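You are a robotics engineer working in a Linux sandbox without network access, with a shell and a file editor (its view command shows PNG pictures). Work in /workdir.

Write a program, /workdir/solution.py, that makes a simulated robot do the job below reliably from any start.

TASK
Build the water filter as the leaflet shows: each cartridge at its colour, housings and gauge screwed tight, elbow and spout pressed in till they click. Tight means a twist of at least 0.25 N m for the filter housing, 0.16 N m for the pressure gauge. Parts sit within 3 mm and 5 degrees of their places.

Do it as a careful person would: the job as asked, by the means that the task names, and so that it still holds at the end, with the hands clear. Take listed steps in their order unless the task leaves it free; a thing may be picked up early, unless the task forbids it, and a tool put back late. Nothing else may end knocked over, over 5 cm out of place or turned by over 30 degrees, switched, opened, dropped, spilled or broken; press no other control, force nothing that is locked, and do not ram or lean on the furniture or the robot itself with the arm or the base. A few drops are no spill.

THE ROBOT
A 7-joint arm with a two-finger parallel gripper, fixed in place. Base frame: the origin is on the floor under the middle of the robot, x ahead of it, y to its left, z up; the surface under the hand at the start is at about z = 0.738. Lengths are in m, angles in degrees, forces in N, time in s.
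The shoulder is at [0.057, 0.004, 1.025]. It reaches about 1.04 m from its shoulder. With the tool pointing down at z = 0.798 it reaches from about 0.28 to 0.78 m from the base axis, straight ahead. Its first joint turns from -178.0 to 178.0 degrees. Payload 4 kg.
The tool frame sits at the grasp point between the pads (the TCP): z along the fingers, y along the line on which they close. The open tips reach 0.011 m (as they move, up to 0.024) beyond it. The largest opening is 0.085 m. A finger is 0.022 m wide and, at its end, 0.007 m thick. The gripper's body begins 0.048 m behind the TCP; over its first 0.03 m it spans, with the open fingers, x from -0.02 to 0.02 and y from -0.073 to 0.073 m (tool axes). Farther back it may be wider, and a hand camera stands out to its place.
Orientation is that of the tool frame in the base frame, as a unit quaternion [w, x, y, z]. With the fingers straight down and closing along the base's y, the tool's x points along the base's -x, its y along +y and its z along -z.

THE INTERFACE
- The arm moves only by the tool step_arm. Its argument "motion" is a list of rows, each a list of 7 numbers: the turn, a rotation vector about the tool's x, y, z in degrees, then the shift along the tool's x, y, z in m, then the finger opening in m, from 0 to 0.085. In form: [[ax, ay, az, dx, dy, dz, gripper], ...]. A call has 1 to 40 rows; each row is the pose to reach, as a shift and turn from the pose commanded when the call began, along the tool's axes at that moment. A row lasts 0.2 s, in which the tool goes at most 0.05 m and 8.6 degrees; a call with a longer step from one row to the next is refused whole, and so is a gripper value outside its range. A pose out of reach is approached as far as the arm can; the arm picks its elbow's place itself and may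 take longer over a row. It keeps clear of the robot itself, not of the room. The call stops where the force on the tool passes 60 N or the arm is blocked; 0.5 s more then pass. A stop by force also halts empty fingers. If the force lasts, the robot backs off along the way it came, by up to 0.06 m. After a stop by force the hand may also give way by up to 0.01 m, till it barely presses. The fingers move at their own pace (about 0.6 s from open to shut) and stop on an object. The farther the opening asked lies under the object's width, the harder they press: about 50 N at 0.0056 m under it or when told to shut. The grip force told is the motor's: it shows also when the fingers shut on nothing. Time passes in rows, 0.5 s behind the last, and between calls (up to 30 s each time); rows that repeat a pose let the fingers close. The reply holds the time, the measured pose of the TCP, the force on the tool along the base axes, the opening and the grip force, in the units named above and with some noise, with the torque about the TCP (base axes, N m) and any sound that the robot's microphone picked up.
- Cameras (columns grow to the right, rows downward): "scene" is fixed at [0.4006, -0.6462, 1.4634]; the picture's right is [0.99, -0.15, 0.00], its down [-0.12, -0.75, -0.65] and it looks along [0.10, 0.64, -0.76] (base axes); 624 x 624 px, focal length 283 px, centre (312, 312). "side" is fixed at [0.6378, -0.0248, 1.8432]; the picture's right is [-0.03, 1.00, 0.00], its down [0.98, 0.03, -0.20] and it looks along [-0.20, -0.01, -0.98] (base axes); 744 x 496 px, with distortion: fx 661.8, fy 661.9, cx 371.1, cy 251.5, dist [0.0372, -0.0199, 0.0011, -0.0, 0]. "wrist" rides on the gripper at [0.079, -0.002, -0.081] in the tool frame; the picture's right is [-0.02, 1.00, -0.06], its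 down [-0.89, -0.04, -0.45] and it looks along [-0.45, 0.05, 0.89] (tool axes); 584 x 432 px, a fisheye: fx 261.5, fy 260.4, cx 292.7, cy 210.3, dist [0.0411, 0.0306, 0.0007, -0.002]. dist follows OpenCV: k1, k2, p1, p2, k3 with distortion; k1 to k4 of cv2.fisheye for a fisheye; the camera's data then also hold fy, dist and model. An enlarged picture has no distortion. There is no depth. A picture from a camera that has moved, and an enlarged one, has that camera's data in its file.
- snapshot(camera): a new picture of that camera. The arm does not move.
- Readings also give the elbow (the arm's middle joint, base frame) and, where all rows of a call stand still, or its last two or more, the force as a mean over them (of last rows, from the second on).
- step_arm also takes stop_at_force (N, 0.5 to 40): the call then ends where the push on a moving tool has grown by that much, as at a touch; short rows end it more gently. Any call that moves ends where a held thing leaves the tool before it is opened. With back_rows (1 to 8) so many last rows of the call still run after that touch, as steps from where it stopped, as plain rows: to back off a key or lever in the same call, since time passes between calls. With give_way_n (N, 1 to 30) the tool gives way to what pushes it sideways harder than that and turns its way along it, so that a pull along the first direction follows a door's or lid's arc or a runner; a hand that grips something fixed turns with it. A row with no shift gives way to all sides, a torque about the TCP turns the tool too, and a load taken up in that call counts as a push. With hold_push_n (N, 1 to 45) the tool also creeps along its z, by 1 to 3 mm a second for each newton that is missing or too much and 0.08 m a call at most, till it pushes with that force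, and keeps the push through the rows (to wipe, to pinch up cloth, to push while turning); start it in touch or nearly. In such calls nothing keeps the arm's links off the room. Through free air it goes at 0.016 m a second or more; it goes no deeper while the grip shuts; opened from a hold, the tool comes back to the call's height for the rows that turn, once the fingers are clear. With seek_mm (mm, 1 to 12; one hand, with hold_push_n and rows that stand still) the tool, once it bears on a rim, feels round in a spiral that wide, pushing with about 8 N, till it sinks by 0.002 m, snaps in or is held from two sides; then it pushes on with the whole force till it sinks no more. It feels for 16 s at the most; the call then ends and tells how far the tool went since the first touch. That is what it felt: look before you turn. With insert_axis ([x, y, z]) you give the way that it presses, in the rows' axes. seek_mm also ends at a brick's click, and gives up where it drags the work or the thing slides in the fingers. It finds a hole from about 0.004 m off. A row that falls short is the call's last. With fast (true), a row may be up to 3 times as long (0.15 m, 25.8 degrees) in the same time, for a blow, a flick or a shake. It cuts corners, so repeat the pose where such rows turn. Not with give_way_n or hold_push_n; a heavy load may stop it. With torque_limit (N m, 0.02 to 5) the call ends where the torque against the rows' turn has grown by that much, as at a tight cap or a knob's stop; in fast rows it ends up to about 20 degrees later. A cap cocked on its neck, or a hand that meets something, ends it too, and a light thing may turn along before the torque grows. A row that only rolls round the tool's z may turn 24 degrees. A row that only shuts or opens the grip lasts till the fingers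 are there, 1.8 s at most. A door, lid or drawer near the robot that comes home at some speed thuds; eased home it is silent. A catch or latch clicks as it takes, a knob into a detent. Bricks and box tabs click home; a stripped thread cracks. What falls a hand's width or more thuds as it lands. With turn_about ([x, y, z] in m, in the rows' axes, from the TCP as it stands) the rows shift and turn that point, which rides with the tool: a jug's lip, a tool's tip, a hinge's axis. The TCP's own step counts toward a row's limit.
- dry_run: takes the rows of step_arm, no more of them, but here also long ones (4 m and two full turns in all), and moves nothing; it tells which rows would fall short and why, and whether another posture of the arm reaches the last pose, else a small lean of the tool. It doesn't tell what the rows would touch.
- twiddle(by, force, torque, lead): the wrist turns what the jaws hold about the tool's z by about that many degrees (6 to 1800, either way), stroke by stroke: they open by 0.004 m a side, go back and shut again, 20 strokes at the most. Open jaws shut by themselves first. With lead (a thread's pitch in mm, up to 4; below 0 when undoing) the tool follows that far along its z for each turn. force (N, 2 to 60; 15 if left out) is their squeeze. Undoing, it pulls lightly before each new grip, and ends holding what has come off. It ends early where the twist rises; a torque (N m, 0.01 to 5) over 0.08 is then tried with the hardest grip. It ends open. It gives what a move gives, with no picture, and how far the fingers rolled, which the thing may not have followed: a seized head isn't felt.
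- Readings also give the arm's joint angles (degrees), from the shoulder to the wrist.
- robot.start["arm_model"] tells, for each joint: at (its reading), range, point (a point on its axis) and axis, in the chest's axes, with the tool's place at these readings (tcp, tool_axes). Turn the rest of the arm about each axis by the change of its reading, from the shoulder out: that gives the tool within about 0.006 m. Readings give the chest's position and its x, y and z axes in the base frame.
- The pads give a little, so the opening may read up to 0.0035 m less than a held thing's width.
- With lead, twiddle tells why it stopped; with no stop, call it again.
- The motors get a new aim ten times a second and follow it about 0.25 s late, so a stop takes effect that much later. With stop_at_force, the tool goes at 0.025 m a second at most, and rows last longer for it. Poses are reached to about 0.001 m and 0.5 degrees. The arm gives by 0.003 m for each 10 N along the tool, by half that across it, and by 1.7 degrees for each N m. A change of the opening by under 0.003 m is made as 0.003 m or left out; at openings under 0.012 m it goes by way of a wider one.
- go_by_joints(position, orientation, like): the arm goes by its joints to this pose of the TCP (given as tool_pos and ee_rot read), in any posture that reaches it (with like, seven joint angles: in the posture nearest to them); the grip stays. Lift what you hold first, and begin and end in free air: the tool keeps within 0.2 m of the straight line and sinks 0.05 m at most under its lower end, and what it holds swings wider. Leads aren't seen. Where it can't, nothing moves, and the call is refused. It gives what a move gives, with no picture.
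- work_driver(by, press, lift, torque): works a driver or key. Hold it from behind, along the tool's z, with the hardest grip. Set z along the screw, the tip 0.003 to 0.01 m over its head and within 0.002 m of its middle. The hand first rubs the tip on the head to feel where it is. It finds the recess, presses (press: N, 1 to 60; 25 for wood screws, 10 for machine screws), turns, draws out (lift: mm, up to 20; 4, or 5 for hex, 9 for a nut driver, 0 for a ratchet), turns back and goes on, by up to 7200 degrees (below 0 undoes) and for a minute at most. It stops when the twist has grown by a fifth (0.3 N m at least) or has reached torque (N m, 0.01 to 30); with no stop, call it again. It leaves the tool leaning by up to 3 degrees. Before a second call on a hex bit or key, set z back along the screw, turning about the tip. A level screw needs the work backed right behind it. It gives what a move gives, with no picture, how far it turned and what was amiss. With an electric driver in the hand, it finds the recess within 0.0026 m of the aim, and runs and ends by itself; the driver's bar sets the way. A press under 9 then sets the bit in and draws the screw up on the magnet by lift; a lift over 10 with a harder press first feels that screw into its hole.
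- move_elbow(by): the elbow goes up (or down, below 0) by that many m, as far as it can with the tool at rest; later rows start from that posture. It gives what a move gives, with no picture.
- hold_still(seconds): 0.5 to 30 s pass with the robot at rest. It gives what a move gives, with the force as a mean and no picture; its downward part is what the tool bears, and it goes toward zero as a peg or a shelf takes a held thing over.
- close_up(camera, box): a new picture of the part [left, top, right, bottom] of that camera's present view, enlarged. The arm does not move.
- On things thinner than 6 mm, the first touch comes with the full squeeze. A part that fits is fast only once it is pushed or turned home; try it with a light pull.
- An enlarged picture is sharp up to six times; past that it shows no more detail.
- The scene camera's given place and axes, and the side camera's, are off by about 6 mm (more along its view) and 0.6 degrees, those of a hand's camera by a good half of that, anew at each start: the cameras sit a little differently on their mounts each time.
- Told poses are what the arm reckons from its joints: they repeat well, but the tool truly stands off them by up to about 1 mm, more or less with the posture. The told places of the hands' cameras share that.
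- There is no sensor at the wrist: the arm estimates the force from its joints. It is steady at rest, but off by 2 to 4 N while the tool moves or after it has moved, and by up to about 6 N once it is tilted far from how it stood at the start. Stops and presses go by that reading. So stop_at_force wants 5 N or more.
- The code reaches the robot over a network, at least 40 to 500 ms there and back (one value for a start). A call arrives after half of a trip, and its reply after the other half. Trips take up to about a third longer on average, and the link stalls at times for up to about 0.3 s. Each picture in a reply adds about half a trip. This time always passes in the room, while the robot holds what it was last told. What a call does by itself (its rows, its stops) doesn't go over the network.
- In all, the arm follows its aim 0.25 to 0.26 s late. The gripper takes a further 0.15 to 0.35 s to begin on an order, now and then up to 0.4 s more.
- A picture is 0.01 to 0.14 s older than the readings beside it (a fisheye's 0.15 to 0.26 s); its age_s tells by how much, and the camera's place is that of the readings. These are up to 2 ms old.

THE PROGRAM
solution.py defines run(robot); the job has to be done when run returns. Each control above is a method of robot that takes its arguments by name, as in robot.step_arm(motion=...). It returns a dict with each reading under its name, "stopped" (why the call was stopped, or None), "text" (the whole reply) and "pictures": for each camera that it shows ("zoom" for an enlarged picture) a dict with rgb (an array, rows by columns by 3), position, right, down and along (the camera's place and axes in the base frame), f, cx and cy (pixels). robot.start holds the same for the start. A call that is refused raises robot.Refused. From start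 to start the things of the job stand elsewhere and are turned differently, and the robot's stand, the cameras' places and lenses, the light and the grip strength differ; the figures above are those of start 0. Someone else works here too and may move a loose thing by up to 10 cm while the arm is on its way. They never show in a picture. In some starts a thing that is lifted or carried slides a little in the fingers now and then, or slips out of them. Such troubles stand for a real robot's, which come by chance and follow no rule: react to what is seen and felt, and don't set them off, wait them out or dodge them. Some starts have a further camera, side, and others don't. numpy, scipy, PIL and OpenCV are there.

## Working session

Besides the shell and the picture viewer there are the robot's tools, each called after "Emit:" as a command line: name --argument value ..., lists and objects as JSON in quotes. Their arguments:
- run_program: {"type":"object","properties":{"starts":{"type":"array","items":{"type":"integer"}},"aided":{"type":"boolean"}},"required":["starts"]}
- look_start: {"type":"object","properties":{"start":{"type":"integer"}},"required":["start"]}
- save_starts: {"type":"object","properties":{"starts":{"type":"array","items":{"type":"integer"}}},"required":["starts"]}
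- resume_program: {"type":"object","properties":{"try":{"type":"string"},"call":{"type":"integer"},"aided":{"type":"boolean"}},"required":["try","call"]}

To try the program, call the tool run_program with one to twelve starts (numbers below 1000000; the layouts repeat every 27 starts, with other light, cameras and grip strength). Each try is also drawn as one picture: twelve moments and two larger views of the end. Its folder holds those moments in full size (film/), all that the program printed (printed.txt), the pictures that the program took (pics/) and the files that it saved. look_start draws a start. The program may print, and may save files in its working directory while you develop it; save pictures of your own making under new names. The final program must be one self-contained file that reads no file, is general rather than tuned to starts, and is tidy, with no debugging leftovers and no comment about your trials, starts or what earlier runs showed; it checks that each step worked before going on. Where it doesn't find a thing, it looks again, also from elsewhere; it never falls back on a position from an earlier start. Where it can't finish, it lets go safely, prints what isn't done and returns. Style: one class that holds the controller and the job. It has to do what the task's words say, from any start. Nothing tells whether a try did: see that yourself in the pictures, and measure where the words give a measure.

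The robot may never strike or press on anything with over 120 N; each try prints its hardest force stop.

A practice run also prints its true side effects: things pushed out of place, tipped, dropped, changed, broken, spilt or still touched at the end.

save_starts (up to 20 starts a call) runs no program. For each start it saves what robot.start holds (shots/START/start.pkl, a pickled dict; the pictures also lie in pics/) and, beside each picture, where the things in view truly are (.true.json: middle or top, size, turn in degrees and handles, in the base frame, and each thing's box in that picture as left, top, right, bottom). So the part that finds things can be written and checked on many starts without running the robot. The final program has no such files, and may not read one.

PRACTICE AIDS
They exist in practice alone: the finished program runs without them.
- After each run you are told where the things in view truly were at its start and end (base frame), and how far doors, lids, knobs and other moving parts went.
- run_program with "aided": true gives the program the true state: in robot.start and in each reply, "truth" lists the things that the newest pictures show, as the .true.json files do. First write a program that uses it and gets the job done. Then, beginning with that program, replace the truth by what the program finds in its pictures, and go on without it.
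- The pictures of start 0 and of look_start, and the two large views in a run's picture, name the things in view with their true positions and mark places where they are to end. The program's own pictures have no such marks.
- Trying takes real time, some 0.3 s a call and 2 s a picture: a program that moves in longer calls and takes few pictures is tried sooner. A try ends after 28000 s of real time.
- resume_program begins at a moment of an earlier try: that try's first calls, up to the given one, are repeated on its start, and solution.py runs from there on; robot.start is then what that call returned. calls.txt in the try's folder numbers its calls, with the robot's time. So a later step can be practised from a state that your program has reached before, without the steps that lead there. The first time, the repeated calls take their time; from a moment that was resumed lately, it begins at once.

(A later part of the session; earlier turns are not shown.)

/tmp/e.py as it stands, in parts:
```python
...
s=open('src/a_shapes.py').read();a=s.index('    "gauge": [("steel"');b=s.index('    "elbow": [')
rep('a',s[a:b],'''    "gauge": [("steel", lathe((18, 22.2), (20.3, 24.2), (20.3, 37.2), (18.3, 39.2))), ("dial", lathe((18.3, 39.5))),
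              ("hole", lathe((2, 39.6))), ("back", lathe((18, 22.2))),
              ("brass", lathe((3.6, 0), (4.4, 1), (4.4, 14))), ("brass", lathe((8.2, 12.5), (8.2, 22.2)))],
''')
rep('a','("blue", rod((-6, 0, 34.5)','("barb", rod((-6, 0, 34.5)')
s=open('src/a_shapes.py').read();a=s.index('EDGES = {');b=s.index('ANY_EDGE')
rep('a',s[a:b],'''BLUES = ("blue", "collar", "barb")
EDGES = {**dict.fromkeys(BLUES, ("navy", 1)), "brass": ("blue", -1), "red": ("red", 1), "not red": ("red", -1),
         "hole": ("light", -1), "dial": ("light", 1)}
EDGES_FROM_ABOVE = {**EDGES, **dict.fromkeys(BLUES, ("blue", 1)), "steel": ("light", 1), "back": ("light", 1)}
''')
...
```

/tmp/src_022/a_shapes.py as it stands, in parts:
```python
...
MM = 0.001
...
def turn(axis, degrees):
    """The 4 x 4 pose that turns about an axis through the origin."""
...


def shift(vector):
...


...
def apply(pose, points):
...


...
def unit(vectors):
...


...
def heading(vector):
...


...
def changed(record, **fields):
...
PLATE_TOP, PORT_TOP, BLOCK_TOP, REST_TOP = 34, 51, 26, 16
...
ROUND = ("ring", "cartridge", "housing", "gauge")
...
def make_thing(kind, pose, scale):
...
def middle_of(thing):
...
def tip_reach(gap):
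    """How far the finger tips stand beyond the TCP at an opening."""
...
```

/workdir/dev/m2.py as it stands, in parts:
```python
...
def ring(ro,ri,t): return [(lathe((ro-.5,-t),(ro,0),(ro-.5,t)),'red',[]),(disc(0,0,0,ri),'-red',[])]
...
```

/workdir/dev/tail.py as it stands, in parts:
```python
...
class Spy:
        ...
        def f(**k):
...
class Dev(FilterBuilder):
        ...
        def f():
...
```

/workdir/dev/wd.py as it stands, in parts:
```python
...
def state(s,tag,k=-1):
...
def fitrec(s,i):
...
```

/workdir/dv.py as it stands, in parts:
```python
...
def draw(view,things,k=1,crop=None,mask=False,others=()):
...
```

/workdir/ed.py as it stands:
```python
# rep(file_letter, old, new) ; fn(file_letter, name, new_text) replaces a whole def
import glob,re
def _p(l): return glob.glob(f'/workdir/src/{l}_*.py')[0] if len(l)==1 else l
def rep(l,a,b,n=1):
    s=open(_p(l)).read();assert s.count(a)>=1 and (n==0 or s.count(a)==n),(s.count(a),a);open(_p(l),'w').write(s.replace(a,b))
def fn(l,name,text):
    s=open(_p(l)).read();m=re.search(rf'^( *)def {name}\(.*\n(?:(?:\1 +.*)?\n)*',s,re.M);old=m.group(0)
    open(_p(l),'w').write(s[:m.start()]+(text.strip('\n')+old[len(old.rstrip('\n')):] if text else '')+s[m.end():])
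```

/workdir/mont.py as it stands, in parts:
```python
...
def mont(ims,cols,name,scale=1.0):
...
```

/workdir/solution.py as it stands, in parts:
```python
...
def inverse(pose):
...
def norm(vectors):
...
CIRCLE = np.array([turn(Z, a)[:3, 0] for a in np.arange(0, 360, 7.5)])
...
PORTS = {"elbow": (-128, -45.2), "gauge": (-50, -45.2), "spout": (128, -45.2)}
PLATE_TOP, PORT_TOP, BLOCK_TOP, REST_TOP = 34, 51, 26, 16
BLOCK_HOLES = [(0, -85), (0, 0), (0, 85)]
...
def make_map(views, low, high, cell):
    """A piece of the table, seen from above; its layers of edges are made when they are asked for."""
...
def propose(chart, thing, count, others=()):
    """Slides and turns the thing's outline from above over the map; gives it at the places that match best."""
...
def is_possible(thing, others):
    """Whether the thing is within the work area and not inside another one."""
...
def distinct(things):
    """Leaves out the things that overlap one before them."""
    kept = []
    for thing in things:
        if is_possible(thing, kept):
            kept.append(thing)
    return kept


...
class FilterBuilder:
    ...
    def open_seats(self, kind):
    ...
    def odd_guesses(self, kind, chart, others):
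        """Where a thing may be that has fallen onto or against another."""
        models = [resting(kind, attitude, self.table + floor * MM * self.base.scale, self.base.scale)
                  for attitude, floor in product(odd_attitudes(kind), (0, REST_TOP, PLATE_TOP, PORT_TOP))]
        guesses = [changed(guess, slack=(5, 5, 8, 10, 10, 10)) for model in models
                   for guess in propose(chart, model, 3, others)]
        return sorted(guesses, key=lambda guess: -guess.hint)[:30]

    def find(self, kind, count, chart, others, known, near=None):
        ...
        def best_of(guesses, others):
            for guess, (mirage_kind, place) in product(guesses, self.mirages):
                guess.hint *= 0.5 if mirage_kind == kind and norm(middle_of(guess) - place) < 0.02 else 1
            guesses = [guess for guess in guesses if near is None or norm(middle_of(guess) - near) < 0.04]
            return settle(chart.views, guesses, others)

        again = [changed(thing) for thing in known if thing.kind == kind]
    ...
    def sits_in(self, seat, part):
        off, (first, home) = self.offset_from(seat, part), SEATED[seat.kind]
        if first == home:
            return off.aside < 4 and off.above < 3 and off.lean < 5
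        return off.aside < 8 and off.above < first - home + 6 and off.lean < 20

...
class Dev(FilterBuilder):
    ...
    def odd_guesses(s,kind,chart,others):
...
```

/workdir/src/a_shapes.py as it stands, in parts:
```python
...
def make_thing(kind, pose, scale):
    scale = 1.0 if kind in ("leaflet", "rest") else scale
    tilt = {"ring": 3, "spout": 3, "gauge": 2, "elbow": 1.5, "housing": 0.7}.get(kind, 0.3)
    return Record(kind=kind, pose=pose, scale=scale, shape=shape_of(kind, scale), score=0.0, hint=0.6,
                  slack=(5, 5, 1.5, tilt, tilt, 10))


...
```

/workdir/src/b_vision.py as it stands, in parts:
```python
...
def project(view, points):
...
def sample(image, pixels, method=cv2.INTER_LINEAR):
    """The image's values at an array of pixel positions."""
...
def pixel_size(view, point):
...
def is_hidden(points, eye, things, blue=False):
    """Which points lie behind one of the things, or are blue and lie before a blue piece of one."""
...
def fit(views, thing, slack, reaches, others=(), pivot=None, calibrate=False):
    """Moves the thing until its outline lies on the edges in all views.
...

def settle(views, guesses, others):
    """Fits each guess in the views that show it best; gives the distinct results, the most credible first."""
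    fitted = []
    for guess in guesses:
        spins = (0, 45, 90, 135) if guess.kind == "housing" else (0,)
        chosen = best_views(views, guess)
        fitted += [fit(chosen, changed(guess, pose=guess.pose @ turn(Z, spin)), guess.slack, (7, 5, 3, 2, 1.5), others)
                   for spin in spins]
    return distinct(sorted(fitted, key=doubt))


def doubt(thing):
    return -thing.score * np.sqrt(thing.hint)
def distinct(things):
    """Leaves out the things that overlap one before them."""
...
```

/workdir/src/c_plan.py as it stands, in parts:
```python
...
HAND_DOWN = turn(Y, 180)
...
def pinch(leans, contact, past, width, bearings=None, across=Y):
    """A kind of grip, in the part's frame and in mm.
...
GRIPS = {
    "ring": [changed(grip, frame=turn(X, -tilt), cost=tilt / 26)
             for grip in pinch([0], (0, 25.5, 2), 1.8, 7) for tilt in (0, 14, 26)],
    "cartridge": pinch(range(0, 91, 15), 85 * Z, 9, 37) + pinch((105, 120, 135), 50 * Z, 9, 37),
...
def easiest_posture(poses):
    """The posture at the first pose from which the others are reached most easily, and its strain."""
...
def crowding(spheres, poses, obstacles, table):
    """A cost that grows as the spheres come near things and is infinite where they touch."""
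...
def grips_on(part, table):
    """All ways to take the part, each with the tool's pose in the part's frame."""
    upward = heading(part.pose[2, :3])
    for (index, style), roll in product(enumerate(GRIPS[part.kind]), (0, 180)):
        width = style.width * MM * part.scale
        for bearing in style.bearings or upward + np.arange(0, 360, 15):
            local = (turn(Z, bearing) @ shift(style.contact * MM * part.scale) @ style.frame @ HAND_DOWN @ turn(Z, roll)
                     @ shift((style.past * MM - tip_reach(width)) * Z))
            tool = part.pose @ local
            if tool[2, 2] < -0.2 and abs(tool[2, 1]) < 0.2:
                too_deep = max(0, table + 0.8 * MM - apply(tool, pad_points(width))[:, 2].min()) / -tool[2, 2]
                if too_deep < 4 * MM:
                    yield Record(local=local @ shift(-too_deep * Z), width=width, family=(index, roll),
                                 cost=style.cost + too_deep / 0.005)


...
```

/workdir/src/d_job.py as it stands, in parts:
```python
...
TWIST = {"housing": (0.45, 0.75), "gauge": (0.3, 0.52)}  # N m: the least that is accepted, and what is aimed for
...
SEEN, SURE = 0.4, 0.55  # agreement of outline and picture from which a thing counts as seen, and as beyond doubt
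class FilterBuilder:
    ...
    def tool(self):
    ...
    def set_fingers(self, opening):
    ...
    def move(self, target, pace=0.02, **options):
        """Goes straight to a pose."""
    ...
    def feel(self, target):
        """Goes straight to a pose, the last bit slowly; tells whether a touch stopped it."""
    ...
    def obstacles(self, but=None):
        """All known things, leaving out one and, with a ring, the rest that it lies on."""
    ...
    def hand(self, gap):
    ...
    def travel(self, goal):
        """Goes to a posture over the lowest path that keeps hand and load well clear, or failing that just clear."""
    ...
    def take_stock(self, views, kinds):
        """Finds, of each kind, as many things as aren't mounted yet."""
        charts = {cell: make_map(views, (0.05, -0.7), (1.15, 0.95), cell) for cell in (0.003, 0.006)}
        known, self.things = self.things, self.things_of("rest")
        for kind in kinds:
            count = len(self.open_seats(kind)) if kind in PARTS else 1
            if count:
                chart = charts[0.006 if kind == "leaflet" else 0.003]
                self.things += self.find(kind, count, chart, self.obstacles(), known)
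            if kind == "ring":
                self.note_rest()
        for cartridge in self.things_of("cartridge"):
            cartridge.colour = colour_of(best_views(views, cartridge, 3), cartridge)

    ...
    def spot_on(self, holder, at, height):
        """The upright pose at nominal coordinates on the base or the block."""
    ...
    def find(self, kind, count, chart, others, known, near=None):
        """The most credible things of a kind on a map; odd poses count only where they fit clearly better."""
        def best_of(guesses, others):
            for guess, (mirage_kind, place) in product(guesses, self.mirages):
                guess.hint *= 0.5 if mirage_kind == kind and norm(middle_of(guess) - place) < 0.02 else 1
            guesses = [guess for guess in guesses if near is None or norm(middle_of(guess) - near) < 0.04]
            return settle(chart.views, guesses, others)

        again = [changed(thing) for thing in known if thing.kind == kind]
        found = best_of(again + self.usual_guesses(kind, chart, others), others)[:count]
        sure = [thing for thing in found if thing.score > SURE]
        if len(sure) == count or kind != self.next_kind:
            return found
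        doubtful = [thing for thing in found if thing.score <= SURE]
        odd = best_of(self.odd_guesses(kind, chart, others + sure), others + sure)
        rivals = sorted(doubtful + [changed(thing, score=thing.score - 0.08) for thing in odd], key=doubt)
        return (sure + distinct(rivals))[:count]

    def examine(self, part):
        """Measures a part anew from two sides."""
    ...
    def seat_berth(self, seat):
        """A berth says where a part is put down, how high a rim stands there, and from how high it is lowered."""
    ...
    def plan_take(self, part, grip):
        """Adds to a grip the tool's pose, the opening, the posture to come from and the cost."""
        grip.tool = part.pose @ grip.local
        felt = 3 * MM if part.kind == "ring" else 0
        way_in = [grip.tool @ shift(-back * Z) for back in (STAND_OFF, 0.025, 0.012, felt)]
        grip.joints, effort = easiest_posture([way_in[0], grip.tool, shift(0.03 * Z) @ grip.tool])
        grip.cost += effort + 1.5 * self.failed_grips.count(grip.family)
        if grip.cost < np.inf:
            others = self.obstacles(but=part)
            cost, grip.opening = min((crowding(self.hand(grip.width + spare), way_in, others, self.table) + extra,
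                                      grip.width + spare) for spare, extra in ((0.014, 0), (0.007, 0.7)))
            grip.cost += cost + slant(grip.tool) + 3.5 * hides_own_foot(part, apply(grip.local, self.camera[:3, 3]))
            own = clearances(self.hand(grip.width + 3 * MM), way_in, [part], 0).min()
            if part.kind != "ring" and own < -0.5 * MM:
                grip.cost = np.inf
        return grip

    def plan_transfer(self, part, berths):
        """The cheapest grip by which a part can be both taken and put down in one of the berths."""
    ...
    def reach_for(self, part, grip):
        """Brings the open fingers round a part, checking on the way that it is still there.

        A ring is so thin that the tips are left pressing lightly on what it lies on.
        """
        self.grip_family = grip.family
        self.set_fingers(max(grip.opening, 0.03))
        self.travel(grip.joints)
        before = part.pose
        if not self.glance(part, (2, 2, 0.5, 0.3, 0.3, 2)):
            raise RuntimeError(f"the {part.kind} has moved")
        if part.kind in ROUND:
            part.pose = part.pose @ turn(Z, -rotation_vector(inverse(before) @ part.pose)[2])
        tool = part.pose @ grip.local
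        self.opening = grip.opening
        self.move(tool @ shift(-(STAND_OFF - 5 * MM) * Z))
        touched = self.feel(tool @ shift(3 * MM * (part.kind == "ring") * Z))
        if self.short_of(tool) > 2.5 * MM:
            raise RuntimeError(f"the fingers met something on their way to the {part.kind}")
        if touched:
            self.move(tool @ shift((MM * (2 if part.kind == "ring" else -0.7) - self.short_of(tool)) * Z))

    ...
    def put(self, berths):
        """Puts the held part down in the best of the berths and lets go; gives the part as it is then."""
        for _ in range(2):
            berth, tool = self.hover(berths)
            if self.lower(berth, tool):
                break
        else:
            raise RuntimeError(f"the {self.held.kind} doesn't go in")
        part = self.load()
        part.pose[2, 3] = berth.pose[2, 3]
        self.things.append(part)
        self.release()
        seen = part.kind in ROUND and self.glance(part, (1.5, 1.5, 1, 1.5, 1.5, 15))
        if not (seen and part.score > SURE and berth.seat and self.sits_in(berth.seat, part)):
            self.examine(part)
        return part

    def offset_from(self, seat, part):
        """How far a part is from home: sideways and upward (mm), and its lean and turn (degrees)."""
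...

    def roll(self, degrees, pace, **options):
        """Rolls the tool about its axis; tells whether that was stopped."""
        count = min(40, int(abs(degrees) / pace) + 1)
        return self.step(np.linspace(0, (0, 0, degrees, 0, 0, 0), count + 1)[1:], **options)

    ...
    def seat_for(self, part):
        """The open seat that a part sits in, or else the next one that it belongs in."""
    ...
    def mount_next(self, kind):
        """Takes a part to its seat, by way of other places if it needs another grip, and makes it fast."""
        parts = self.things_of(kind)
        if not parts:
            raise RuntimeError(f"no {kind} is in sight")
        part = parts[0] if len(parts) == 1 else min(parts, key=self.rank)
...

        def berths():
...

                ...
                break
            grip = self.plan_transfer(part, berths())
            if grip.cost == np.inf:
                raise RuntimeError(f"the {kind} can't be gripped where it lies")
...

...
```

View /tmp/a.png

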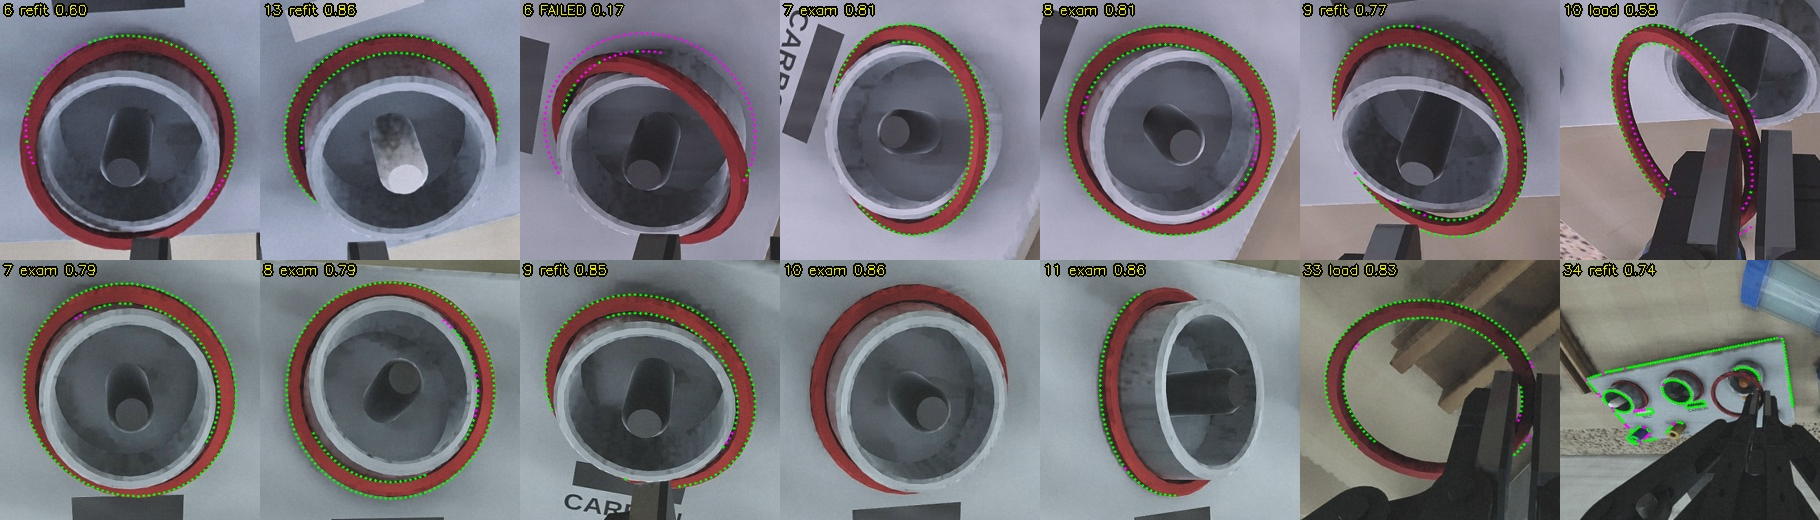

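```bash
cd /workdir && cat > /tmp/e1.py <<'E'
from ed import *
rep('c','''"ring": [changed(grip, frame=turn(X, -tilt), cost=tilt / 26)
             for grip in pinch([0], (0, 25.5, 2), 1.8, 7) for tilt in (0, 14, 26)],''','''"ring": pinch([0], (0, 25.5, 2), 1.8, 7),''')
rep('c','''abs(tool[2, 1]) < 0.2:''','''abs(tool[2, 1]) < 0.2 + 0.4 * (part.kind == "ring"):''')
rep('d','''            others = self.obstacles(but=part)
            cost, grip.opening = min((crowding(self.hand(grip.width + spare), way_in, others, self.table) + extra,
                                      grip.width + spare) for spare, extra in ((0.014, 0), (0.007, 0.7)))''','''            others, spares = self.obstacles(but=part), [(0.007, 0.7)] + [(0.014, 0)] * (part.kind != "ring")
            cost, grip.opening = min((crowding(self.hand(grip.width + spare), way_in, others, self.table) + extra,
                                      grip.width + spare) for spare, extra in spares)''')
rep('d','self.feel(tool @ shift(3 * MM *','self.feel(tool @ shift(2.2 * MM *')
fn('b','best_views','''
def visibility(view, thing, others):
    """The share of a thing that neither the gripper nor other things hide in a view."""
    points = apply(thing.pose, thing.shape.skin[::5])
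    return np.mean(sample(view.free, project(view, points)) * ~is_hidden(points, view.pose[:3, 3], others))


def best_views(views, thing, others, count=4):
    """The views that show the thing most fully and from nearest by."""
    return sorted(views, key=lambda view: -visibility(view, thing, others) ** 2 / pixel_size(view, middle_of(thing)))[:count]
''')
fn('b','settle','''
def settle(views, guesses, others):
    """Fits each guess in the views that show it best; gives the distinct results, the most credible first."""
    fitted = []
    for guess in guesses:
        chosen = best_views(views, guess, others)
        for spin in (0, 45, 90, 135) if guess.kind == "housing" else (0,):
            thing = fit(chosen, changed(guess, pose=guess.pose @ turn(Z, spin)), guess.slack, (7, 5, 3, 2, 1.5), others)
            thing.score *= min(1, np.mean([visibility(view, thing, others) for view in chosen[:2]]) / 0.4)
            fitted.append(thing)
    return distinct(sorted(fitted, key=doubt))
''')
rep('d','best_views(views, cartridge, 3)','best_views(views, cartridge, self.obstacles(but=cartridge), 3)')
rep('d','''        sure = [thing for thing in found if thing.score > SURE]
''','''        limit = 0.72 if kind == "ring" else SURE
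        sure = [thing for thing in found if thing.score > limit]
''')
rep('d','if thing.score <= SURE]','if thing.score <= limit]')
rep('d','seen = part.kind in ROUND and self.glance','seen = part.kind in ("cartridge", *TWIST) and self.glance')
rep('a','''tilt = {"ring": 3, "spout": 3, "gauge": 2, "elbow": 1.5, "housing": 0.7}.get(kind, 0.3)''','''tilt = {"ring": 3, "spout": 3, "gauge": 2, "elbow": 1.5, "housing": 0.7}.get(kind, 0.3)''')
rep('d','''    def roll(self, degrees''','''    def thumb_on(self, ring, seat):
        """Wipes the high side of a ring that has caught on its boss off the rim, with the shut finger tips."""
        outward = -unit(ring.pose[:3, 2] * (1, 1, 0))
        tips = self.spot_on(self.base, seat.at, PORT_TOP)[:3, 3] + 0.021 * ring.scale * outward
        tools = [shift(tips + tip_reach(0) * Z) @ turn(Z, heading(outward) + roll) @ HAND_DOWN for roll in (90, -90)]
        (joints, cost), tool = min(((easiest_posture([shift(0.025 * Z) @ tool, tool]), tool) for tool in tools),
                                   key=lambda option: option[0][1])
        if cost == np.inf:
            raise RuntimeError("the ring is out of reach")
        self.set_fingers(0)
        self.travel(joints)
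        self.feel(shift(-1.5 * MM * Z) @ tool)
        self.move(shift(0.012 * outward - 1.5 * MM * Z) @ tool, pace=1.5 * MM)
        self.feel(shift(0.012 * outward - 0.011 * Z) @ tool)
        self.move(shift(0.016 * outward + 0.04 * Z) @ tool, pace=0.01)
        ring.pose = self.seat_berth(seat).pose
        self.examine(ring)

    def roll(self, degrees''')
rep('d','''            grip = self.plan_transfer(part, berths())
''','''            if kind == "ring" and self.offset_from(seat, part).aside < 6:
                self.thumb_on(part, seat)
                continue
            grip = self.plan_transfer(part, berths())
''')
E
./py /tmp/e1.py
cat > /tmp/t1.py <<'E'
exec(open('/workdir/dev/wd.py').read())
for run,i in (('023_start4',10),('023_start4',12),('023_start4',14),('023_start4',7),('023_start11',7),('023_start12',28)):
    j=state(run,'next',0);f=fitrec(run,i);j.base,j.things=f.others[0],f.others[1:];j.look_round=lambda p:f.views;r=f.before
    print(run,i,vars(j.offset_from(j.seat_for(r),r)))
    try: j.examine(r)
    except RuntimeError as e: print(e)
    print('   ',round(r.score,2),[round(visibility(v,r,j.obstacles()),2) for v in f.views],np.round(list(vars(j.offset_from(j.seat_for(r),r)).values()),1))
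E
./py /tmp/t1.py | sed 's/np.float64//g; s/\(\.[0-9][0-9]\)[0-9]*/\1/g'; ./lg 12 | grep stock | sed 's/.*cart[^ ]* //' | cut -c1-120;  ./lg 4 | grep stock | sed 's/.*cart[^ ]* //' | cut -c1-120
```

```text
023_start4 10 {'aside': (0.53), 'above': (2.49), 'lean': (2.72), 'turn': (0.0)}
the ring isn't where it was seen
    0.0 [np.float32(0.25), np.float32(0.33)] [0.5 2.5 2.7 0. ]
023_start4 12 {'aside': (1.45), 'above': (6.11), 'lean': (9.37), 'turn': (0.0)}
    0.68 [np.float32(0.44), np.float32(0.22)] [ 1.1 -0.3  3.5 -0. ]
023_start4 14 {'aside': (0.97), 'above': (2.71), 'lean': (3.29), 'turn': (0.0)}
    0.78 [np.float32(0.39), np.float32(0.28)] [ 1.2 -0.6  2.2  0. ]
023_start4 7 {'aside': (3.75), 'above': (0.49), 'lean': (6.80), 'turn': (0.0)}
    0.83 [np.float32(0.83), np.float32(0.86)] [ 0.3  9.  14.1 -0. ]
023_start11 7 {'aside': (2.18), 'above': (0.00), 'lean': (0.25), 'turn': (0.0)}
    0.81 [np.float32(0.64), np.float32(0.83)] [ 0.9 10.2 25.5  0. ]
023_start12 28 {'aside': (190.00), 'above': (-37.62), 'lean': (1.88), 'turn': (-0.0)}
the ring isn't where it was seen
    0.0 [np.float32(1.0), np.float32(1.0)] [190.  -37.6   1.9  -0. ]
  56.7 stock 1s leaf:0.55/0.78@[925  76 872]t0
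388 788]t0 ring:0.72/0.55@[575 293 752]t0 ring:0.63/0.58@[673 29
251 788]t0 ring:0.63/0.81@[471 16
389 787]t0 ring:0.67/0.90@[654 15
388 788]t0 ring:0.68/0.53@[488 29
  60.8 stock 1s leaf:0.52/0.84@[864 238 871]t0
610 781]t0 ring:0.80/0.59@[491 481 748]t1 ring:0.79/0.58@[398 518 749]
566 781]t0 ring:0.60/0.71@[523 232 769]
566 781]t0 ring:0.80/0.72@[523 232 769]
610 781]t0 ring:0.80/0.71@[523 232 769]
610 782]t0 ring:0.80/0.71@[523 232 769]
```

```bash
cd /workdir && cat > /tmp/t1.py <<'E'
exec(open('/workdir/dev/wd.py').read())
ims=[]
for run,i in (('023_start4',10),('023_start4',12)):
    j=state(run,'next',0);f=fitrec(run,i);j.base,j.things=f.others[0],f.others[1:];seat=j.seat_for(f.before)
    o=lambda r:np.round(list(vars(j.offset_from(seat,r)).values()),1)
    print('after',o(f.after),[(t.kind,(middle_of(t)*1e3).round()) for t in f.others if t.kind in('ring','base')],[(x['name'],x['centre']) for x in f.truth if 'base' in x['name'] or 'ring' in x['name']])
    g=make_thing('ring',j.seat_berth(seat).pose,j.base.scale)
    for n in range(6):
        r=fit(f.views,g,(3,3,2,8,8,10),(7,5,3,2,1.5)[:n],f.others);print(n,round(r.score,2),o(r),[len(m.points) for m in r.matches])
        if n in(0,5): ims+=[draw(v,[r],crop=300,others=f.others) for v in f.views]
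mont(ims,4,'/tmp/a.png')
E
./py /tmp/t1.py
```

```text
after [ 1.6 -0.3  1.3  0. ] [('base', array([490., 219., 764.])), ('ring', array([524., 232., 774.])), ('ring', array([581., 443., 749.]))] [('filter base', [0.492, 0.217, 0.761]), ('sealing ring', [0.404, 0.511, 0.75]), ('sealing ring', [0.524, 0.231, 0.767]), ('sealing ring', [0.583, 0.441, 0.75])]
0 0.3 [0. 0. 0. 0.] [55, 55]
1 0.7 [ 1.3 -0.5  1.4  0. ] [53]
2 0.83 [ 1.7 -0.2  0.6  0. ] [6, 53]
3 0.87 [ 1.9 -0.3  1.3  0. ] [52]
4 0.87 [1.4 0.2 1.4 0. ] [14, 53]
5 0.86 [ 1.6 -0.3  1.3  0. ] [52]
after [1.7 2.3 5.6 0. ] [('base', array([490., 219., 764.])), ('ring', array([581., 443., 749.]))] [('filter base', [0.492, 0.217, 0.761]), ('sealing ring', [0.404, 0.511, 0.75]), ('sealing ring', [0.524, 0.231, 0.767]), ('sealing ring', [0.583, 0.441, 0.75])]
0 0.34 [0. 0. 0. 0.] [112, 100]
1 0.87 [ 1.1 -0.4  2.8  0. ] [83, 54]
2 0.82 [ 1.1 -0.3  3.8  0. ] [85, 50]
3 0.82 [ 1.1 -0.3  3.6 -0. ] [84, 52]
4 0.81 [ 1.1 -0.2  3.5 -0. ] [86, 54]
5 0.81 [ 1.1 -0.3  3.5 -0. ] [86, 53]
```

View /tmp/a.png

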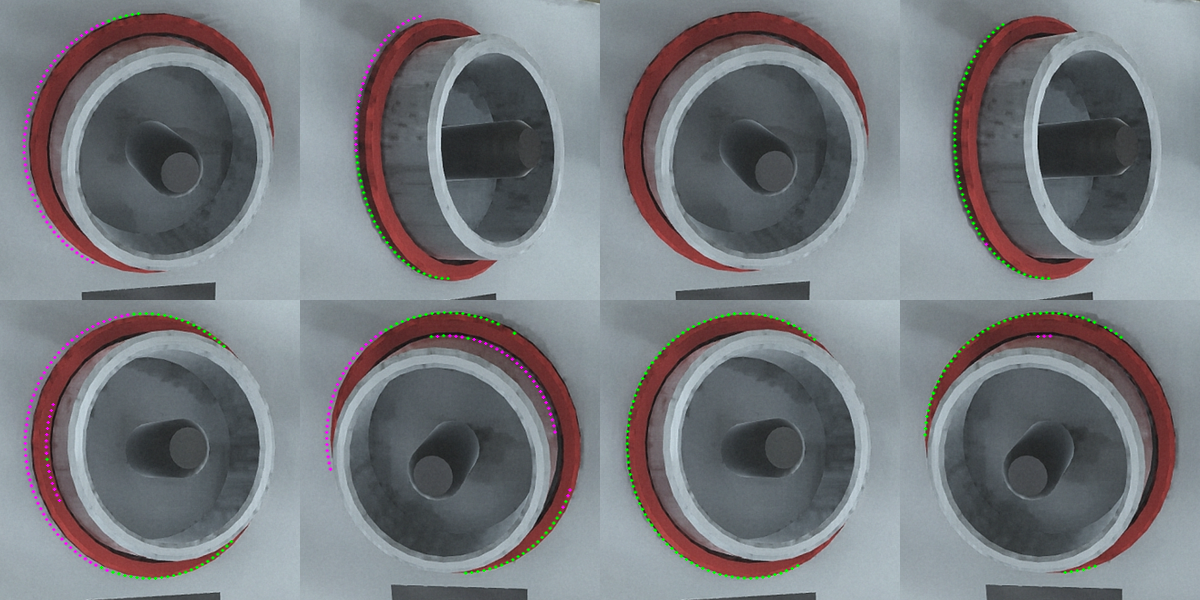

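```bash
cd /workdir && cat > /tmp/e1.py <<'E'
from ed import *
rep('b','chosen[:2]]) / 0.4)','chosen[:2]]) / 0.25)')
rep('b','''        if is_possible(thing, kept):''','''        if is_possible(thing, kept) and all(norm(middle_of(thing) - middle_of(other)) > 0.03 for other in kept):''')
rep('d','''            return settle(chart.views, guesses, others)
''','''            filled = [seat for seat in self.seats if seat.kind == kind and seat.part is not None]
            return [thing for thing in settle(chart.views, guesses, others)
                    if all(self.offset_from(seat, thing).aside > 12 for seat in filled)]
''')
rep('d','''        guesses = [changed(guess, slack=(5, 5, 8, 10, 10, 10)) for model in models
                   for guess in propose(chart, model, 3, others)]
        return sorted(guesses, key=lambda guess: -guess.hint)[:30]
''','''        guesses = sorted((guess for model in models for guess in propose(chart, model, 3, others)),
                         key=lambda guess: -guess.hint)[:30]
        guesses += [make_thing(kind, self.spot_on(self.base, seat.at, 45) @ turn(axis, 20), self.base.scale)
                    for seat in self.open_seats(kind) for axis in CIRCLE[::8]]
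        return [changed(guess, slack=(5, 5, 8, 10, 10, 10)) for guess in guesses]
''')
rep('d','return off.aside < 4 and off.above < 3 and off.lean < 5','return off.aside < 4.5 and off.above < 4 and off.lean < 7')
rep('a','PLATE_TOP, PORT_TOP, BLOCK_TOP, REST_TOP = 34, 51, 26, 16','PLATE_TOP, PORT_TOP, BLOCK_TOP, REST_TOP = 34, 51, 26, 17')
E
./py /tmp/e1.py; for s in 4 6 11 12 14 19 21 25; do ./lg $s | grep '#0 exam' | sed 's/  */ /g'; done
cat > dev/e16.py <<'E'
# first ring is hung on purpose
DEV.cnt=0
_lower=Dev.lower
def lower(s,berth,tool):
    if s.held.kind=='ring' and berth.seat and DEV.cnt==0:
        DEV.cnt=1;tool=shift(-3*MM*unit((tool[:3,3]-berth.pose[:3,3])*(1,1,0)))@tool
    return _lower(s,berth,tool)
Dev.lower=lower
E
./mk dev 'MAXSET=7' && cat dev/e16.py >> solution.py
cat > /tmp/t1.py <<'E'
exec(open('/workdir/dev/wd.py').read())
for run,i in (('023_start4',7),('023_start11',7)):
    j=state(run,'next',0);f=fitrec(run,i);j.base,j.things=f.others[0],f.others[1:];j.look_round=lambda p:f.views;r=f.before
    j.odd_guesses('ring',make_map(f.views,middle_of(r)-.1,middle_of(r)+.1,.002),f.others);j.examine(r);print(r.score)
    for n in 'set_fingers travel feel move'.split(): setattr(j,n,lambda a,**k:print(a if np.ndim(a)<2 else (inverse(j.base.pose)@a)[:3,3]))
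    print((inverse(j.base.pose)@r.pose)[:3,2]);j.thumb_on(r,j.seat_for(r))
E
./py /tmp/t1.py
```

```text
 146.1 #0 exam ring sc 0.88 moved [ 1.0 -0.8 1.4] [ 0.3 0.5 -0.9] err [-0.9 1.4 0.3] tilt 0.5/0
 136.3 #0 exam ring sc 0.89 moved [-0.0 -0.5 1.7] [ 0.8 0.1 -0.9] err [-0.9 -0.3 0.4] tilt 1.4/0
 142.9 #0 exam ring sc 0.89 moved [ 0.1 -0.0 1.8] [ 1.0 0.2 -0.5] err [ 0.1 -0.3 -0.8] tilt 1.1/0
 140.5 #0 exam ring sc 0.92 moved [ 0.2 0.1 -0.0] [ 0.3 -0.4 0.3] err [-0.4 -0.4 -0.3] tilt 0.5/0
 136.9 #0 exam ring sc 0.92 moved [-0.2 -0.0 0.5] [ 1.4 -0.0 3.0] err [-0.7 -0.0 0.4] tilt 1.1/0
 136.0 #0 exam ring sc 0.91 moved [0.6 0.1 1.2] [ 0.7 -0.2 0.1] err [-0.7 0.3 -0.4] tilt 0.6/0
 140.2 #0 exam ring sc 0.90 moved [ 0.0 -0.5 1.5] [ 1.8 -0.8 0.9] err [-0.3 0.0 0.8] tilt 1.3/0
 166.1 #0 exam ring sc 0.91 moved [-0.6 0.1 0.3] [ 1.4 -0.3 0.2] err [-0.2 0.6 -0.5] tilt 0.8/0
0.8259578368556494
[-0.2355 -0.0607  0.97  ]
0
[24.3423 41.5668 -0.     87.5774  0.     50.8558 13.5932]
[0.0206 0.0408 0.0736]
[0.0322 0.0438 0.0736]
[0.0322 0.0438 0.0641]
[0.036  0.0448 0.1151]
0.8144278187842859
[ 0.2599 -0.3429  0.9027]
0
[ 3.059  36.214   0.     95.8578  0.     47.9282 17.5182]
[-0.0122  0.0498  0.0709]
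[-0.0195  0.0594  0.0709]
[-0.0195  0.0594  0.0614]
[-0.0219  0.0626  0.1124]
```

Emit:
run_program --starts '[27,28,29,34,35,37,42,43,44,45,47,49]' --aided true

```text
start 27: the program ran to its end; ended at 1826 s after 822 calls; force stops 0; side effects: none; picture: runs/024_start27/film.png
truly, at the start (base frame, m): filter base middle [0.476, 0.026, 0.767], turned -20.0 degrees; sealing ring middle [0.348, 0.266, 0.757], turned 108.0 degrees; white cartridge middle [0.389, -0.271, 0.787], turned -59.0 degrees; sealing ring middle [0.436, 0.247, 0.757], turned 91.0 degrees; black cartridge middle [0.66, 0.372, 0.787], turned -175.0 degrees; sealing ring middle [0.526, 0.233, 0.757], turned 61.0 degrees; orange cartridge middle [0.645, 0.305, 0.787], turned 153.0 degrees; filter housing middle [0.412, 0.338, 0.802], turned -134.0 degrees; filter housing middle [0.484, -0.216, 0.765], turned -129.0 degrees; filter housing middle [0.644, -0.232, 0.765], turned -108.0 degrees; pressure gauge middle [0.495, -0.392, 0.757], turned -14.0 degrees; inlet elbow middle [0.481, -0.473, 0.745], turned 135.0 degrees; swan-neck spout middle [0.591, -0.371, 0.823], turned -2.0 degrees; fitting block middle [0.508, -0.339, 0.751], turned -92.0 degrees
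truly, at the end (base frame, m): filter base middle [0.476, 0.026, 0.767], turned -20.0 degrees; sealing ring middle [0.579, 0.023, 0.773], turned 93.0 degrees; white cartridge middle [0.396, 0.092, 0.82], turned 4.0 degrees; sealing ring middle [0.396, 0.092, 0.773], turned 69.0 degrees; black cartridge middle [0.487, 0.058, 0.82], turned 39.0 degrees; sealing ring middle [0.488, 0.058, 0.773], turned 41.0 degrees; orange cartridge middle [0.58, 0.024, 0.82], turned 121.0 degrees; filter housing middle [0.488, 0.058, 0.839], turned -177.0 degrees; filter housing middle [0.396, 0.093, 0.839], turned 135.0 degrees; filter housing middle [0.58, 0.024, 0.839], turned -93.0 degrees; pressure gauge middle [0.414, 0.002, 0.796], turned 100.0 degrees; inlet elbow middle [0.332, 0.033, 0.795], turned -21.0 degrees; swan-neck spout middle [0.569, -0.083, 0.85], turned -21.0 degrees
Setback: the housing slipped out of the fingers
Setback: a move was stopped: the held thing left the tool; the commanded pose is now the measured one
Setback: the housing slipped out of the fingers
The filter is built.

start 28: the simulator could not run this start; take another

start 29: the simulator could not run this start; take another

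start 34: the program ran to its end; ended at 1638 s after 843 calls; force stops 0; side effects: none; picture: runs/024_start34/film.png
truly, at the start (base frame, m): filter base middle [0.531, 0.115, 0.777], turned -5.0 degrees; sealing ring middle [0.406, 0.35, 0.763], turned 78.0 degrees; white cartridge middle [0.606, 0.449, 0.799], turned 93.0 degrees; sealing ring middle [0.501, 0.335, 0.763], turned 81.0 degrees; black cartridge middle [0.771, 0.368, 0.799], turned -164.0 degrees; sealing ring middle [0.587, 0.315, 0.763], turned -101.0 degrees; orange cartridge middle [0.409, 0.467, 0.799], turned 14.0 degrees; filter housing middle [0.395, -0.029, 0.775], turned 25.0 degrees; filter housing middle [0.435, -0.122, 0.775], turned -170.0 degrees; filter housing middle [0.617, -0.153, 0.775], turned 79.0 degrees; pressure gauge middle [0.473, -0.337, 0.766], turned -158.0 degrees; inlet elbow middle [0.302, -0.184, 0.753], turned -28.0 degrees; swan-neck spout middle [0.554, -0.309, 0.838], turned 1.0 degrees; seal rest middle [0.497, 0.332, 0.753], turned -100.0 degrees
truly, at the end (base frame, m): filter base middle [0.531, 0.114, 0.777], turned -5.0 degrees; sealing ring middle [0.535, 0.152, 0.784], turned 45.0 degrees; white cartridge middle [0.428, 0.16, 0.835], turned 79.0 degrees; sealing ring middle [0.64, 0.142, 0.784], turned 64.0 degrees; black cartridge middle [0.534, 0.151, 0.835], turned 109.0 degrees; sealing ring middle [0.429, 0.16, 0.784], turned -103.0 degrees; orange cartridge middle [0.64, 0.142, 0.835], turned -33.0 degrees; filter housing middle [0.429, 0.16, 0.855], turned 101.0 degrees; filter housing middle [0.64, 0.143, 0.855], turned 126.0 degrees; filter housing middle [0.535, 0.151, 0.855], turned -15.0 degrees; pressure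 gauge middle [0.475, 0.071, 0.809], turned -159.0 degrees; inlet elbow middle [0.38, 0.079, 0.808], turned -5.0 degrees; swan-neck spout middle [0.66, 0.028, 0.867], turned -5.0 degrees
Setback: the housing can't be put down as it is held
The filter is built.

start 35: the simulator could not run this start; take another

start 37: the simulator could not run this start; take another

start 42: the program ran to its end; ended at 1765 s after 787 calls; force stops 0; side effects: none; picture: runs/024_start42/film.png
truly, at the start (base frame, m): filter base middle [0.431, 0.207, 0.761], turned -88.0 degrees; sealing ring middle [0.396, 0.407, 0.75], turned -69.0 degrees; white cartridge middle [0.375, 0.472, 0.781], turned 16.0 degrees; sealing ring middle [0.486, 0.442, 0.75], turned 111.0 degrees; black cartridge middle [0.537, 0.535, 0.781], turned -120.0 degrees; sealing ring middle [0.574, 0.476, 0.75], turned 111.0 degrees; orange cartridge middle [0.678, 0.554, 0.781], turned 104.0 degrees; filter housing middle [0.44, -0.065, 0.76], turned 177.0 degrees; filter housing middle [0.555, -0.019, 0.76], turned -61.0 degrees; filter housing middle [0.676, 0.148, 0.76], turned -156.0 degrees; pressure gauge middle [0.648, -0.202, 0.752], turned 149.0 degrees; inlet elbow middle [0.474, -0.172, 0.74], turned 158.0 degrees; swan-neck spout middle [0.709, -0.1, 0.816], turned 27.0 degrees; fitting block middle [0.625, -0.112, 0.746], turned -63.0 degrees
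truly, at the end (base frame, m): filter base middle [0.429, 0.207, 0.761], turned -88.0 degrees; sealing ring middle [0.459, 0.303, 0.767], turned -108.0 degrees; white cartridge middle [0.459, 0.303, 0.813], turned -5.0 degrees; sealing ring middle [0.462, 0.208, 0.767], turned 91.0 degrees; black cartridge middle [0.462, 0.208, 0.813], turned -11.0 degrees; sealing ring middle [0.466, 0.113, 0.767], turned 140.0 degrees; orange cartridge middle [0.465, 0.113, 0.813], turned -129.0 degrees; filter housing middle [0.465, 0.114, 0.831], turned 106.0 degrees; filter housing middle [0.462, 0.208, 0.831], turned -1.0 degrees; filter housing middle [0.459, 0.303, 0.831], turned 6.0 degrees; pressure gauge middle [0.385, 0.253, 0.79], turned 153.0 degrees; inlet elbow middle [0.382, 0.338, 0.789], turned -88.0 degrees; swan-neck spout middle [0.366, 0.084, 0.842], turned -87.0 degrees
The filter is built.

start 43: the program ran to its end; ended at 1978 s after 937 calls; force stops 0; side effects: none; picture: runs/024_start43/film.png
truly, at the start (base frame, m): filter base middle [0.597, 0.096, 0.76], turned -9.0 degrees; sealing ring middle [0.508, 0.355, 0.75], turned 50.0 degrees; white cartridge middle [0.459, 0.433, 0.78], turned -3.0 degrees; sealing ring middle [0.59, 0.319, 0.75], turned 61.0 degrees; black cartridge middle [0.702, 0.472, 0.78], turned 110.0 degrees; sealing ring middle [0.673, 0.283, 0.75], turned -97.0 degrees; orange cartridge middle [0.533, 0.428, 0.78], turned -102.0 degrees; filter housing middle [0.424, -0.078, 0.759], turned -55.0 degrees; filter housing middle [0.557, -0.067, 0.759], turned 66.0 degrees; filter housing middle [0.704, -0.249, 0.759], turned 43.0 degrees; pressure gauge middle [0.464, -0.336, 0.751], turned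 -144.0 degrees; inlet elbow middle [0.356, -0.281, 0.739], turned 6.0 degrees; swan-neck spout middle [0.563, -0.302, 0.816], turned -15.0 degrees; seal rest middle [0.59, 0.319, 0.74], turned -114.0 degrees
truly, at the end (base frame, m): filter base middle [0.594, 0.1, 0.76], turned -12.0 degrees; sealing ring middle [0.507, 0.153, 0.767], turned 30.0 degrees; white cartridge middle [0.507, 0.153, 0.813], turned -32.0 degrees; sealing ring middle [0.6, 0.133, 0.767], turned 32.0 degrees; black cartridge middle [0.601, 0.132, 0.813], turned 20.0 degrees; sealing ring middle [0.696, 0.112, 0.767], turned -121.0 degrees; orange cartridge middle [0.695, 0.113, 0.813], turned -141.0 degrees; filter housing middle [0.507, 0.153, 0.832], turned -153.0 degrees; filter housing middle [0.601, 0.133, 0.832], turned 114.0 degrees; filter housing middle [0.696, 0.113, 0.832], turned 55.0 degrees; pressure gauge middle [0.538, 0.067, 0.789], turned 40.0 degrees; inlet elbow middle [0.453, 0.085, 0.788], turned -12.0 degrees; swan-neck spout middle [0.7, 0.007, 0.842], turned -13.0 degrees
Setback: the housing can't be put down as it is held
Setback: a move was stopped: the arm was blocked; the commanded pose is now the measured one
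The filter is built.

start 44: the program ran to its end; ended at 2571 s after 1174 calls; force stops 0; side effects: none; picture: runs/024_start44/film.png
truly, at the start (base frame, m): filter base middle [0.365, 0.374, 0.761], turned 6.0 degrees; sealing ring middle [0.207, 0.53, 0.752], turned 145.0 degrees; white cartridge middle [0.207, 0.665, 0.78], turned -26.0 degrees; sealing ring middle [0.277, 0.579, 0.752], turned 123.0 degrees; black cartridge middle [0.114, 0.49, 0.78], turned -51.0 degrees; sealing ring middle [0.355, 0.632, 0.752], turned 108.0 degrees; orange cartridge middle [0.317, 0.717, 0.78], turned 115.0 degrees; filter housing middle [0.394, 0.081, 0.759], turned 116.0 degrees; filter housing middle [0.521, 0.129, 0.759], turned -117.0 degrees; filter housing middle [0.615, 0.191, 0.759], turned 110.0 degrees; pressure gauge middle [0.553, 0.063, 0.751], turned 72.0 degrees; inlet elbow middle [0.529, -0.056, 0.74], turned -44.0 degrees; swan-neck spout middle [0.679, 0.051, 0.816], turned 35.0 degrees; seal rest middle [0.279, 0.579, 0.741], turned -55.0 degrees
truly, at the end (base frame, m): filter base middle [0.366, 0.374, 0.761], turned 7.0 degrees; sealing ring middle [0.267, 0.395, 0.767], turned 51.0 degrees; white cartridge middle [0.268, 0.395, 0.813], turned -40.0 degrees; sealing ring middle [0.457, 0.418, 0.767], turned 112.0 degrees; black cartridge middle [0.362, 0.407, 0.813], turned -79.0 degrees; sealing ring middle [0.362, 0.407, 0.767], turned 27.0 degrees; orange cartridge middle [0.456, 0.419, 0.813], turned -111.0 degrees; filter housing middle [0.362, 0.407, 0.831], turned 117.0 degrees; filter housing middle [0.456, 0.419, 0.831], turned 52.0 degrees; filter housing middle [0.267, 0.395, 0.831], turned -49.0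 degrees; pressure gauge middle [0.324, 0.326, 0.789], turned 146.0 degrees; inlet elbow middle [0.239, 0.315, 0.788], turned 7.0 degrees; swan-neck spout middle [0.495, 0.322, 0.842], turned 6.0 degrees; fitting block middle [0.596, 0.028, 0.745], turned -55.0 degrees
truly, parts that move: cream mailer left inner wall turns from 90 (shut) to 0 (open) degrees: 0 at the start, 0 to 0 on the way, 0 at the end; cream mailer left wall top turns from 90 (shut) to 0 (open) degrees: 0 at the start, 0 to 0 on the way, 0 at the end
Setback: the ring slipped out of the fingers
Setback: the ring isn't where it was seen
Setback: the ring can't be gripped where it lies
Setback: a move was refused: it found no way there; nothing moved
Setback: a move was refused: it found no way there; nothing moved
Setback: the housing can't be put down as it is held
Setback: a move was refused: it found no way there; nothing moved
The filter is built.

start 45: the simulator could not run this start; take another

start 47: the program ran to its end; ended at 2313 s after 1272 calls; force stops 0; side effects: none; picture: runs/024_start47/film.png
truly, at the start (base frame, m): filter base middle [0.531, 0.147, 0.773], turned -116.0 degrees; sealing ring middle [0.517, 0.427, 0.76], turned 71.0 degrees; white cartridge middle [0.626, 0.473, 0.793], turned -13.0 degrees; sealing ring middle [0.599, 0.399, 0.76], turned -129.0 degrees; black cartridge middle [0.399, 0.498, 0.793], turned -92.0 degrees; sealing ring middle [0.681, 0.37, 0.76], turned 71.0 degrees; orange cartridge middle [0.379, 0.41, 0.793], turned 5.0 degrees; filter housing middle [0.424, -0.079, 0.771], turned 70.0 degrees; filter housing middle [0.562, -0.09, 0.771], turned 61.0 degrees; filter housing middle [0.7,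 -0.041, 0.771], turned -175.0 degrees; pressure gauge middle [0.697, -0.334, 0.762], turned -75.0 degrees; inlet elbow middle [0.523, -0.316, 0.75], turned 153.0 degrees; swan-neck spout middle [0.738, -0.23, 0.831], turned 28.0 degrees; seal rest middle [0.599, 0.399, 0.75], turned -109.0 degrees
truly, at the end (base frame, m): filter base middle [0.531, 0.146, 0.773], turned -116.0 degrees; sealing ring middle [0.564, 0.132, 0.779], turned 40.0 degrees; white cartridge middle [0.608, 0.222, 0.828], turned -29.0 degrees; sealing ring middle [0.608, 0.222, 0.779], turned -128.0 degrees; black cartridge middle [0.564, 0.131, 0.828], turned -126.0 degrees; sealing ring middle [0.519, 0.039, 0.779], turned 108.0 degrees; orange cartridge middle [0.518, 0.039, 0.828], turned -46.0 degrees; filter housing middle [0.519, 0.039, 0.848], turned -168.0 degrees; filter housing middle [0.608, 0.222, 0.848], turned 71.0 degrees; filter housing middle [0.564, 0.131, 0.848], turned 42.0 degrees; pressure gauge middle [0.513, 0.212, 0.803], turned 155.0 degrees; inlet elbow middle [0.55, 0.295, 0.802], turned -104.0 degrees; swan-neck spout middle [0.741, -0.232, 0.831], turned 28.0 degrees; seal rest middle [0.598, 0.393, 0.75], turned -110.0 degrees; leaflet middle [0.832, 0.422, 0.875], turned -71.0 degrees
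truly, parts that move: cream mailer left inner wall turns from 90 (shut) to 0 (open) degrees: 0 at the start, 0 to 0 on the way, 0 at the end; cream mailer left wall top turns from 90 (shut) to 0 (open) degrees: 0 at the start, 0 to 0 on the way, 0 at the end
Setback: the gauge doesn't go in
Setback: the gauge doesn't go in
Setback: the elbow isn't home
Setback: the elbow isn't home
Setback: the elbow isn't home
Setback: the elbow isn't home
Setback: the elbow isn't home
enough

start 49: the program ran to its end; ended at 832 s after 356 calls; force stops 0; side effects: none; picture: runs/024_start49/film.png
truly, at the start (base frame, m): filter base middle [0.585, 0.067, 0.77], turned -50.0 degrees; sealing ring middle [0.468, 0.313, 0.76], turned -91.0 degrees; white cartridge middle [0.674, 0.498, 0.789], turned 9.0 degrees; sealing ring middle [0.556, 0.313, 0.76], turned -87.0 degrees; black cartridge middle [0.541, 0.418, 0.789], turned 56.0 degrees; sealing ring middle [0.649, 0.312, 0.76], turned 89.0 degrees; orange cartridge middle [0.815, 0.18, 0.789], turned 88.0 degrees; filter housing middle [0.422, -0.158, 0.768], turned 102.0 degrees; filter housing middle [0.543, -0.218, 0.768], turned -170.0 degrees; filter housing middle [0.686, -0.14, 0.768], turned 52.0 degrees; pressure gauge middle [0.588, -0.417, 0.761], turned -162.0 degrees; inlet elbow middle [0.525, -0.351, 0.749], turned -86.0 degrees; swan-neck spout middle [0.682, -0.335, 0.823], turned -2.0 degrees; seal rest middle [0.557, 0.312, 0.75], turned -89.0 degrees
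truly, at the end (base frame, m): filter base middle [0.585, 0.067, 0.77], turned -50.0 degrees; sealing ring middle [0.611, 0.088, 0.776], turned -117.0 degrees; white cartridge middle [0.674, 0.498, 0.789], turned 9.0 degrees; sealing ring middle [0.546, 0.167, 0.787], turned -115.0 degrees; black cartridge middle [0.541, 0.418, 0.789], turned 56.0 degrees; sealing ring middle [0.654, 0.305, 0.76], turned 89.0 degrees; orange cartridge middle [0.815, 0.18, 0.789], turned 88.0 degrees; filter housing middle [0.422, -0.158, 0.768], turned 102.0 degrees; filter housing middle [0.543, -0.218, 0.768], turned -170.0 degrees; filter housing middle [0.686, -0.14, 0.768], turned 52.0 degrees; pressure gauge middle [0.588, -0.417, 0.761], turned -162.0 degrees; inlet elbow middle [0.525, -0.351, 0.749], turned -86.0 degrees; swan-neck spout middle [0.682, -0.335, 0.823], turned -2.0 degrees
Setback: the ring can't be gripped where it lies
Setback: the ring can't be gripped where it lies
Setback: the ring can't be gripped where it lies
Setback: the ring can't be gripped where it lies
Setback: the ring can't be gripped where it lies
Setback: the ring can't be gripped where it lies
Not done: ring, ring, cartridge, cartridge, cartridge, housing, housing, housing, gauge, elbow, spout
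```

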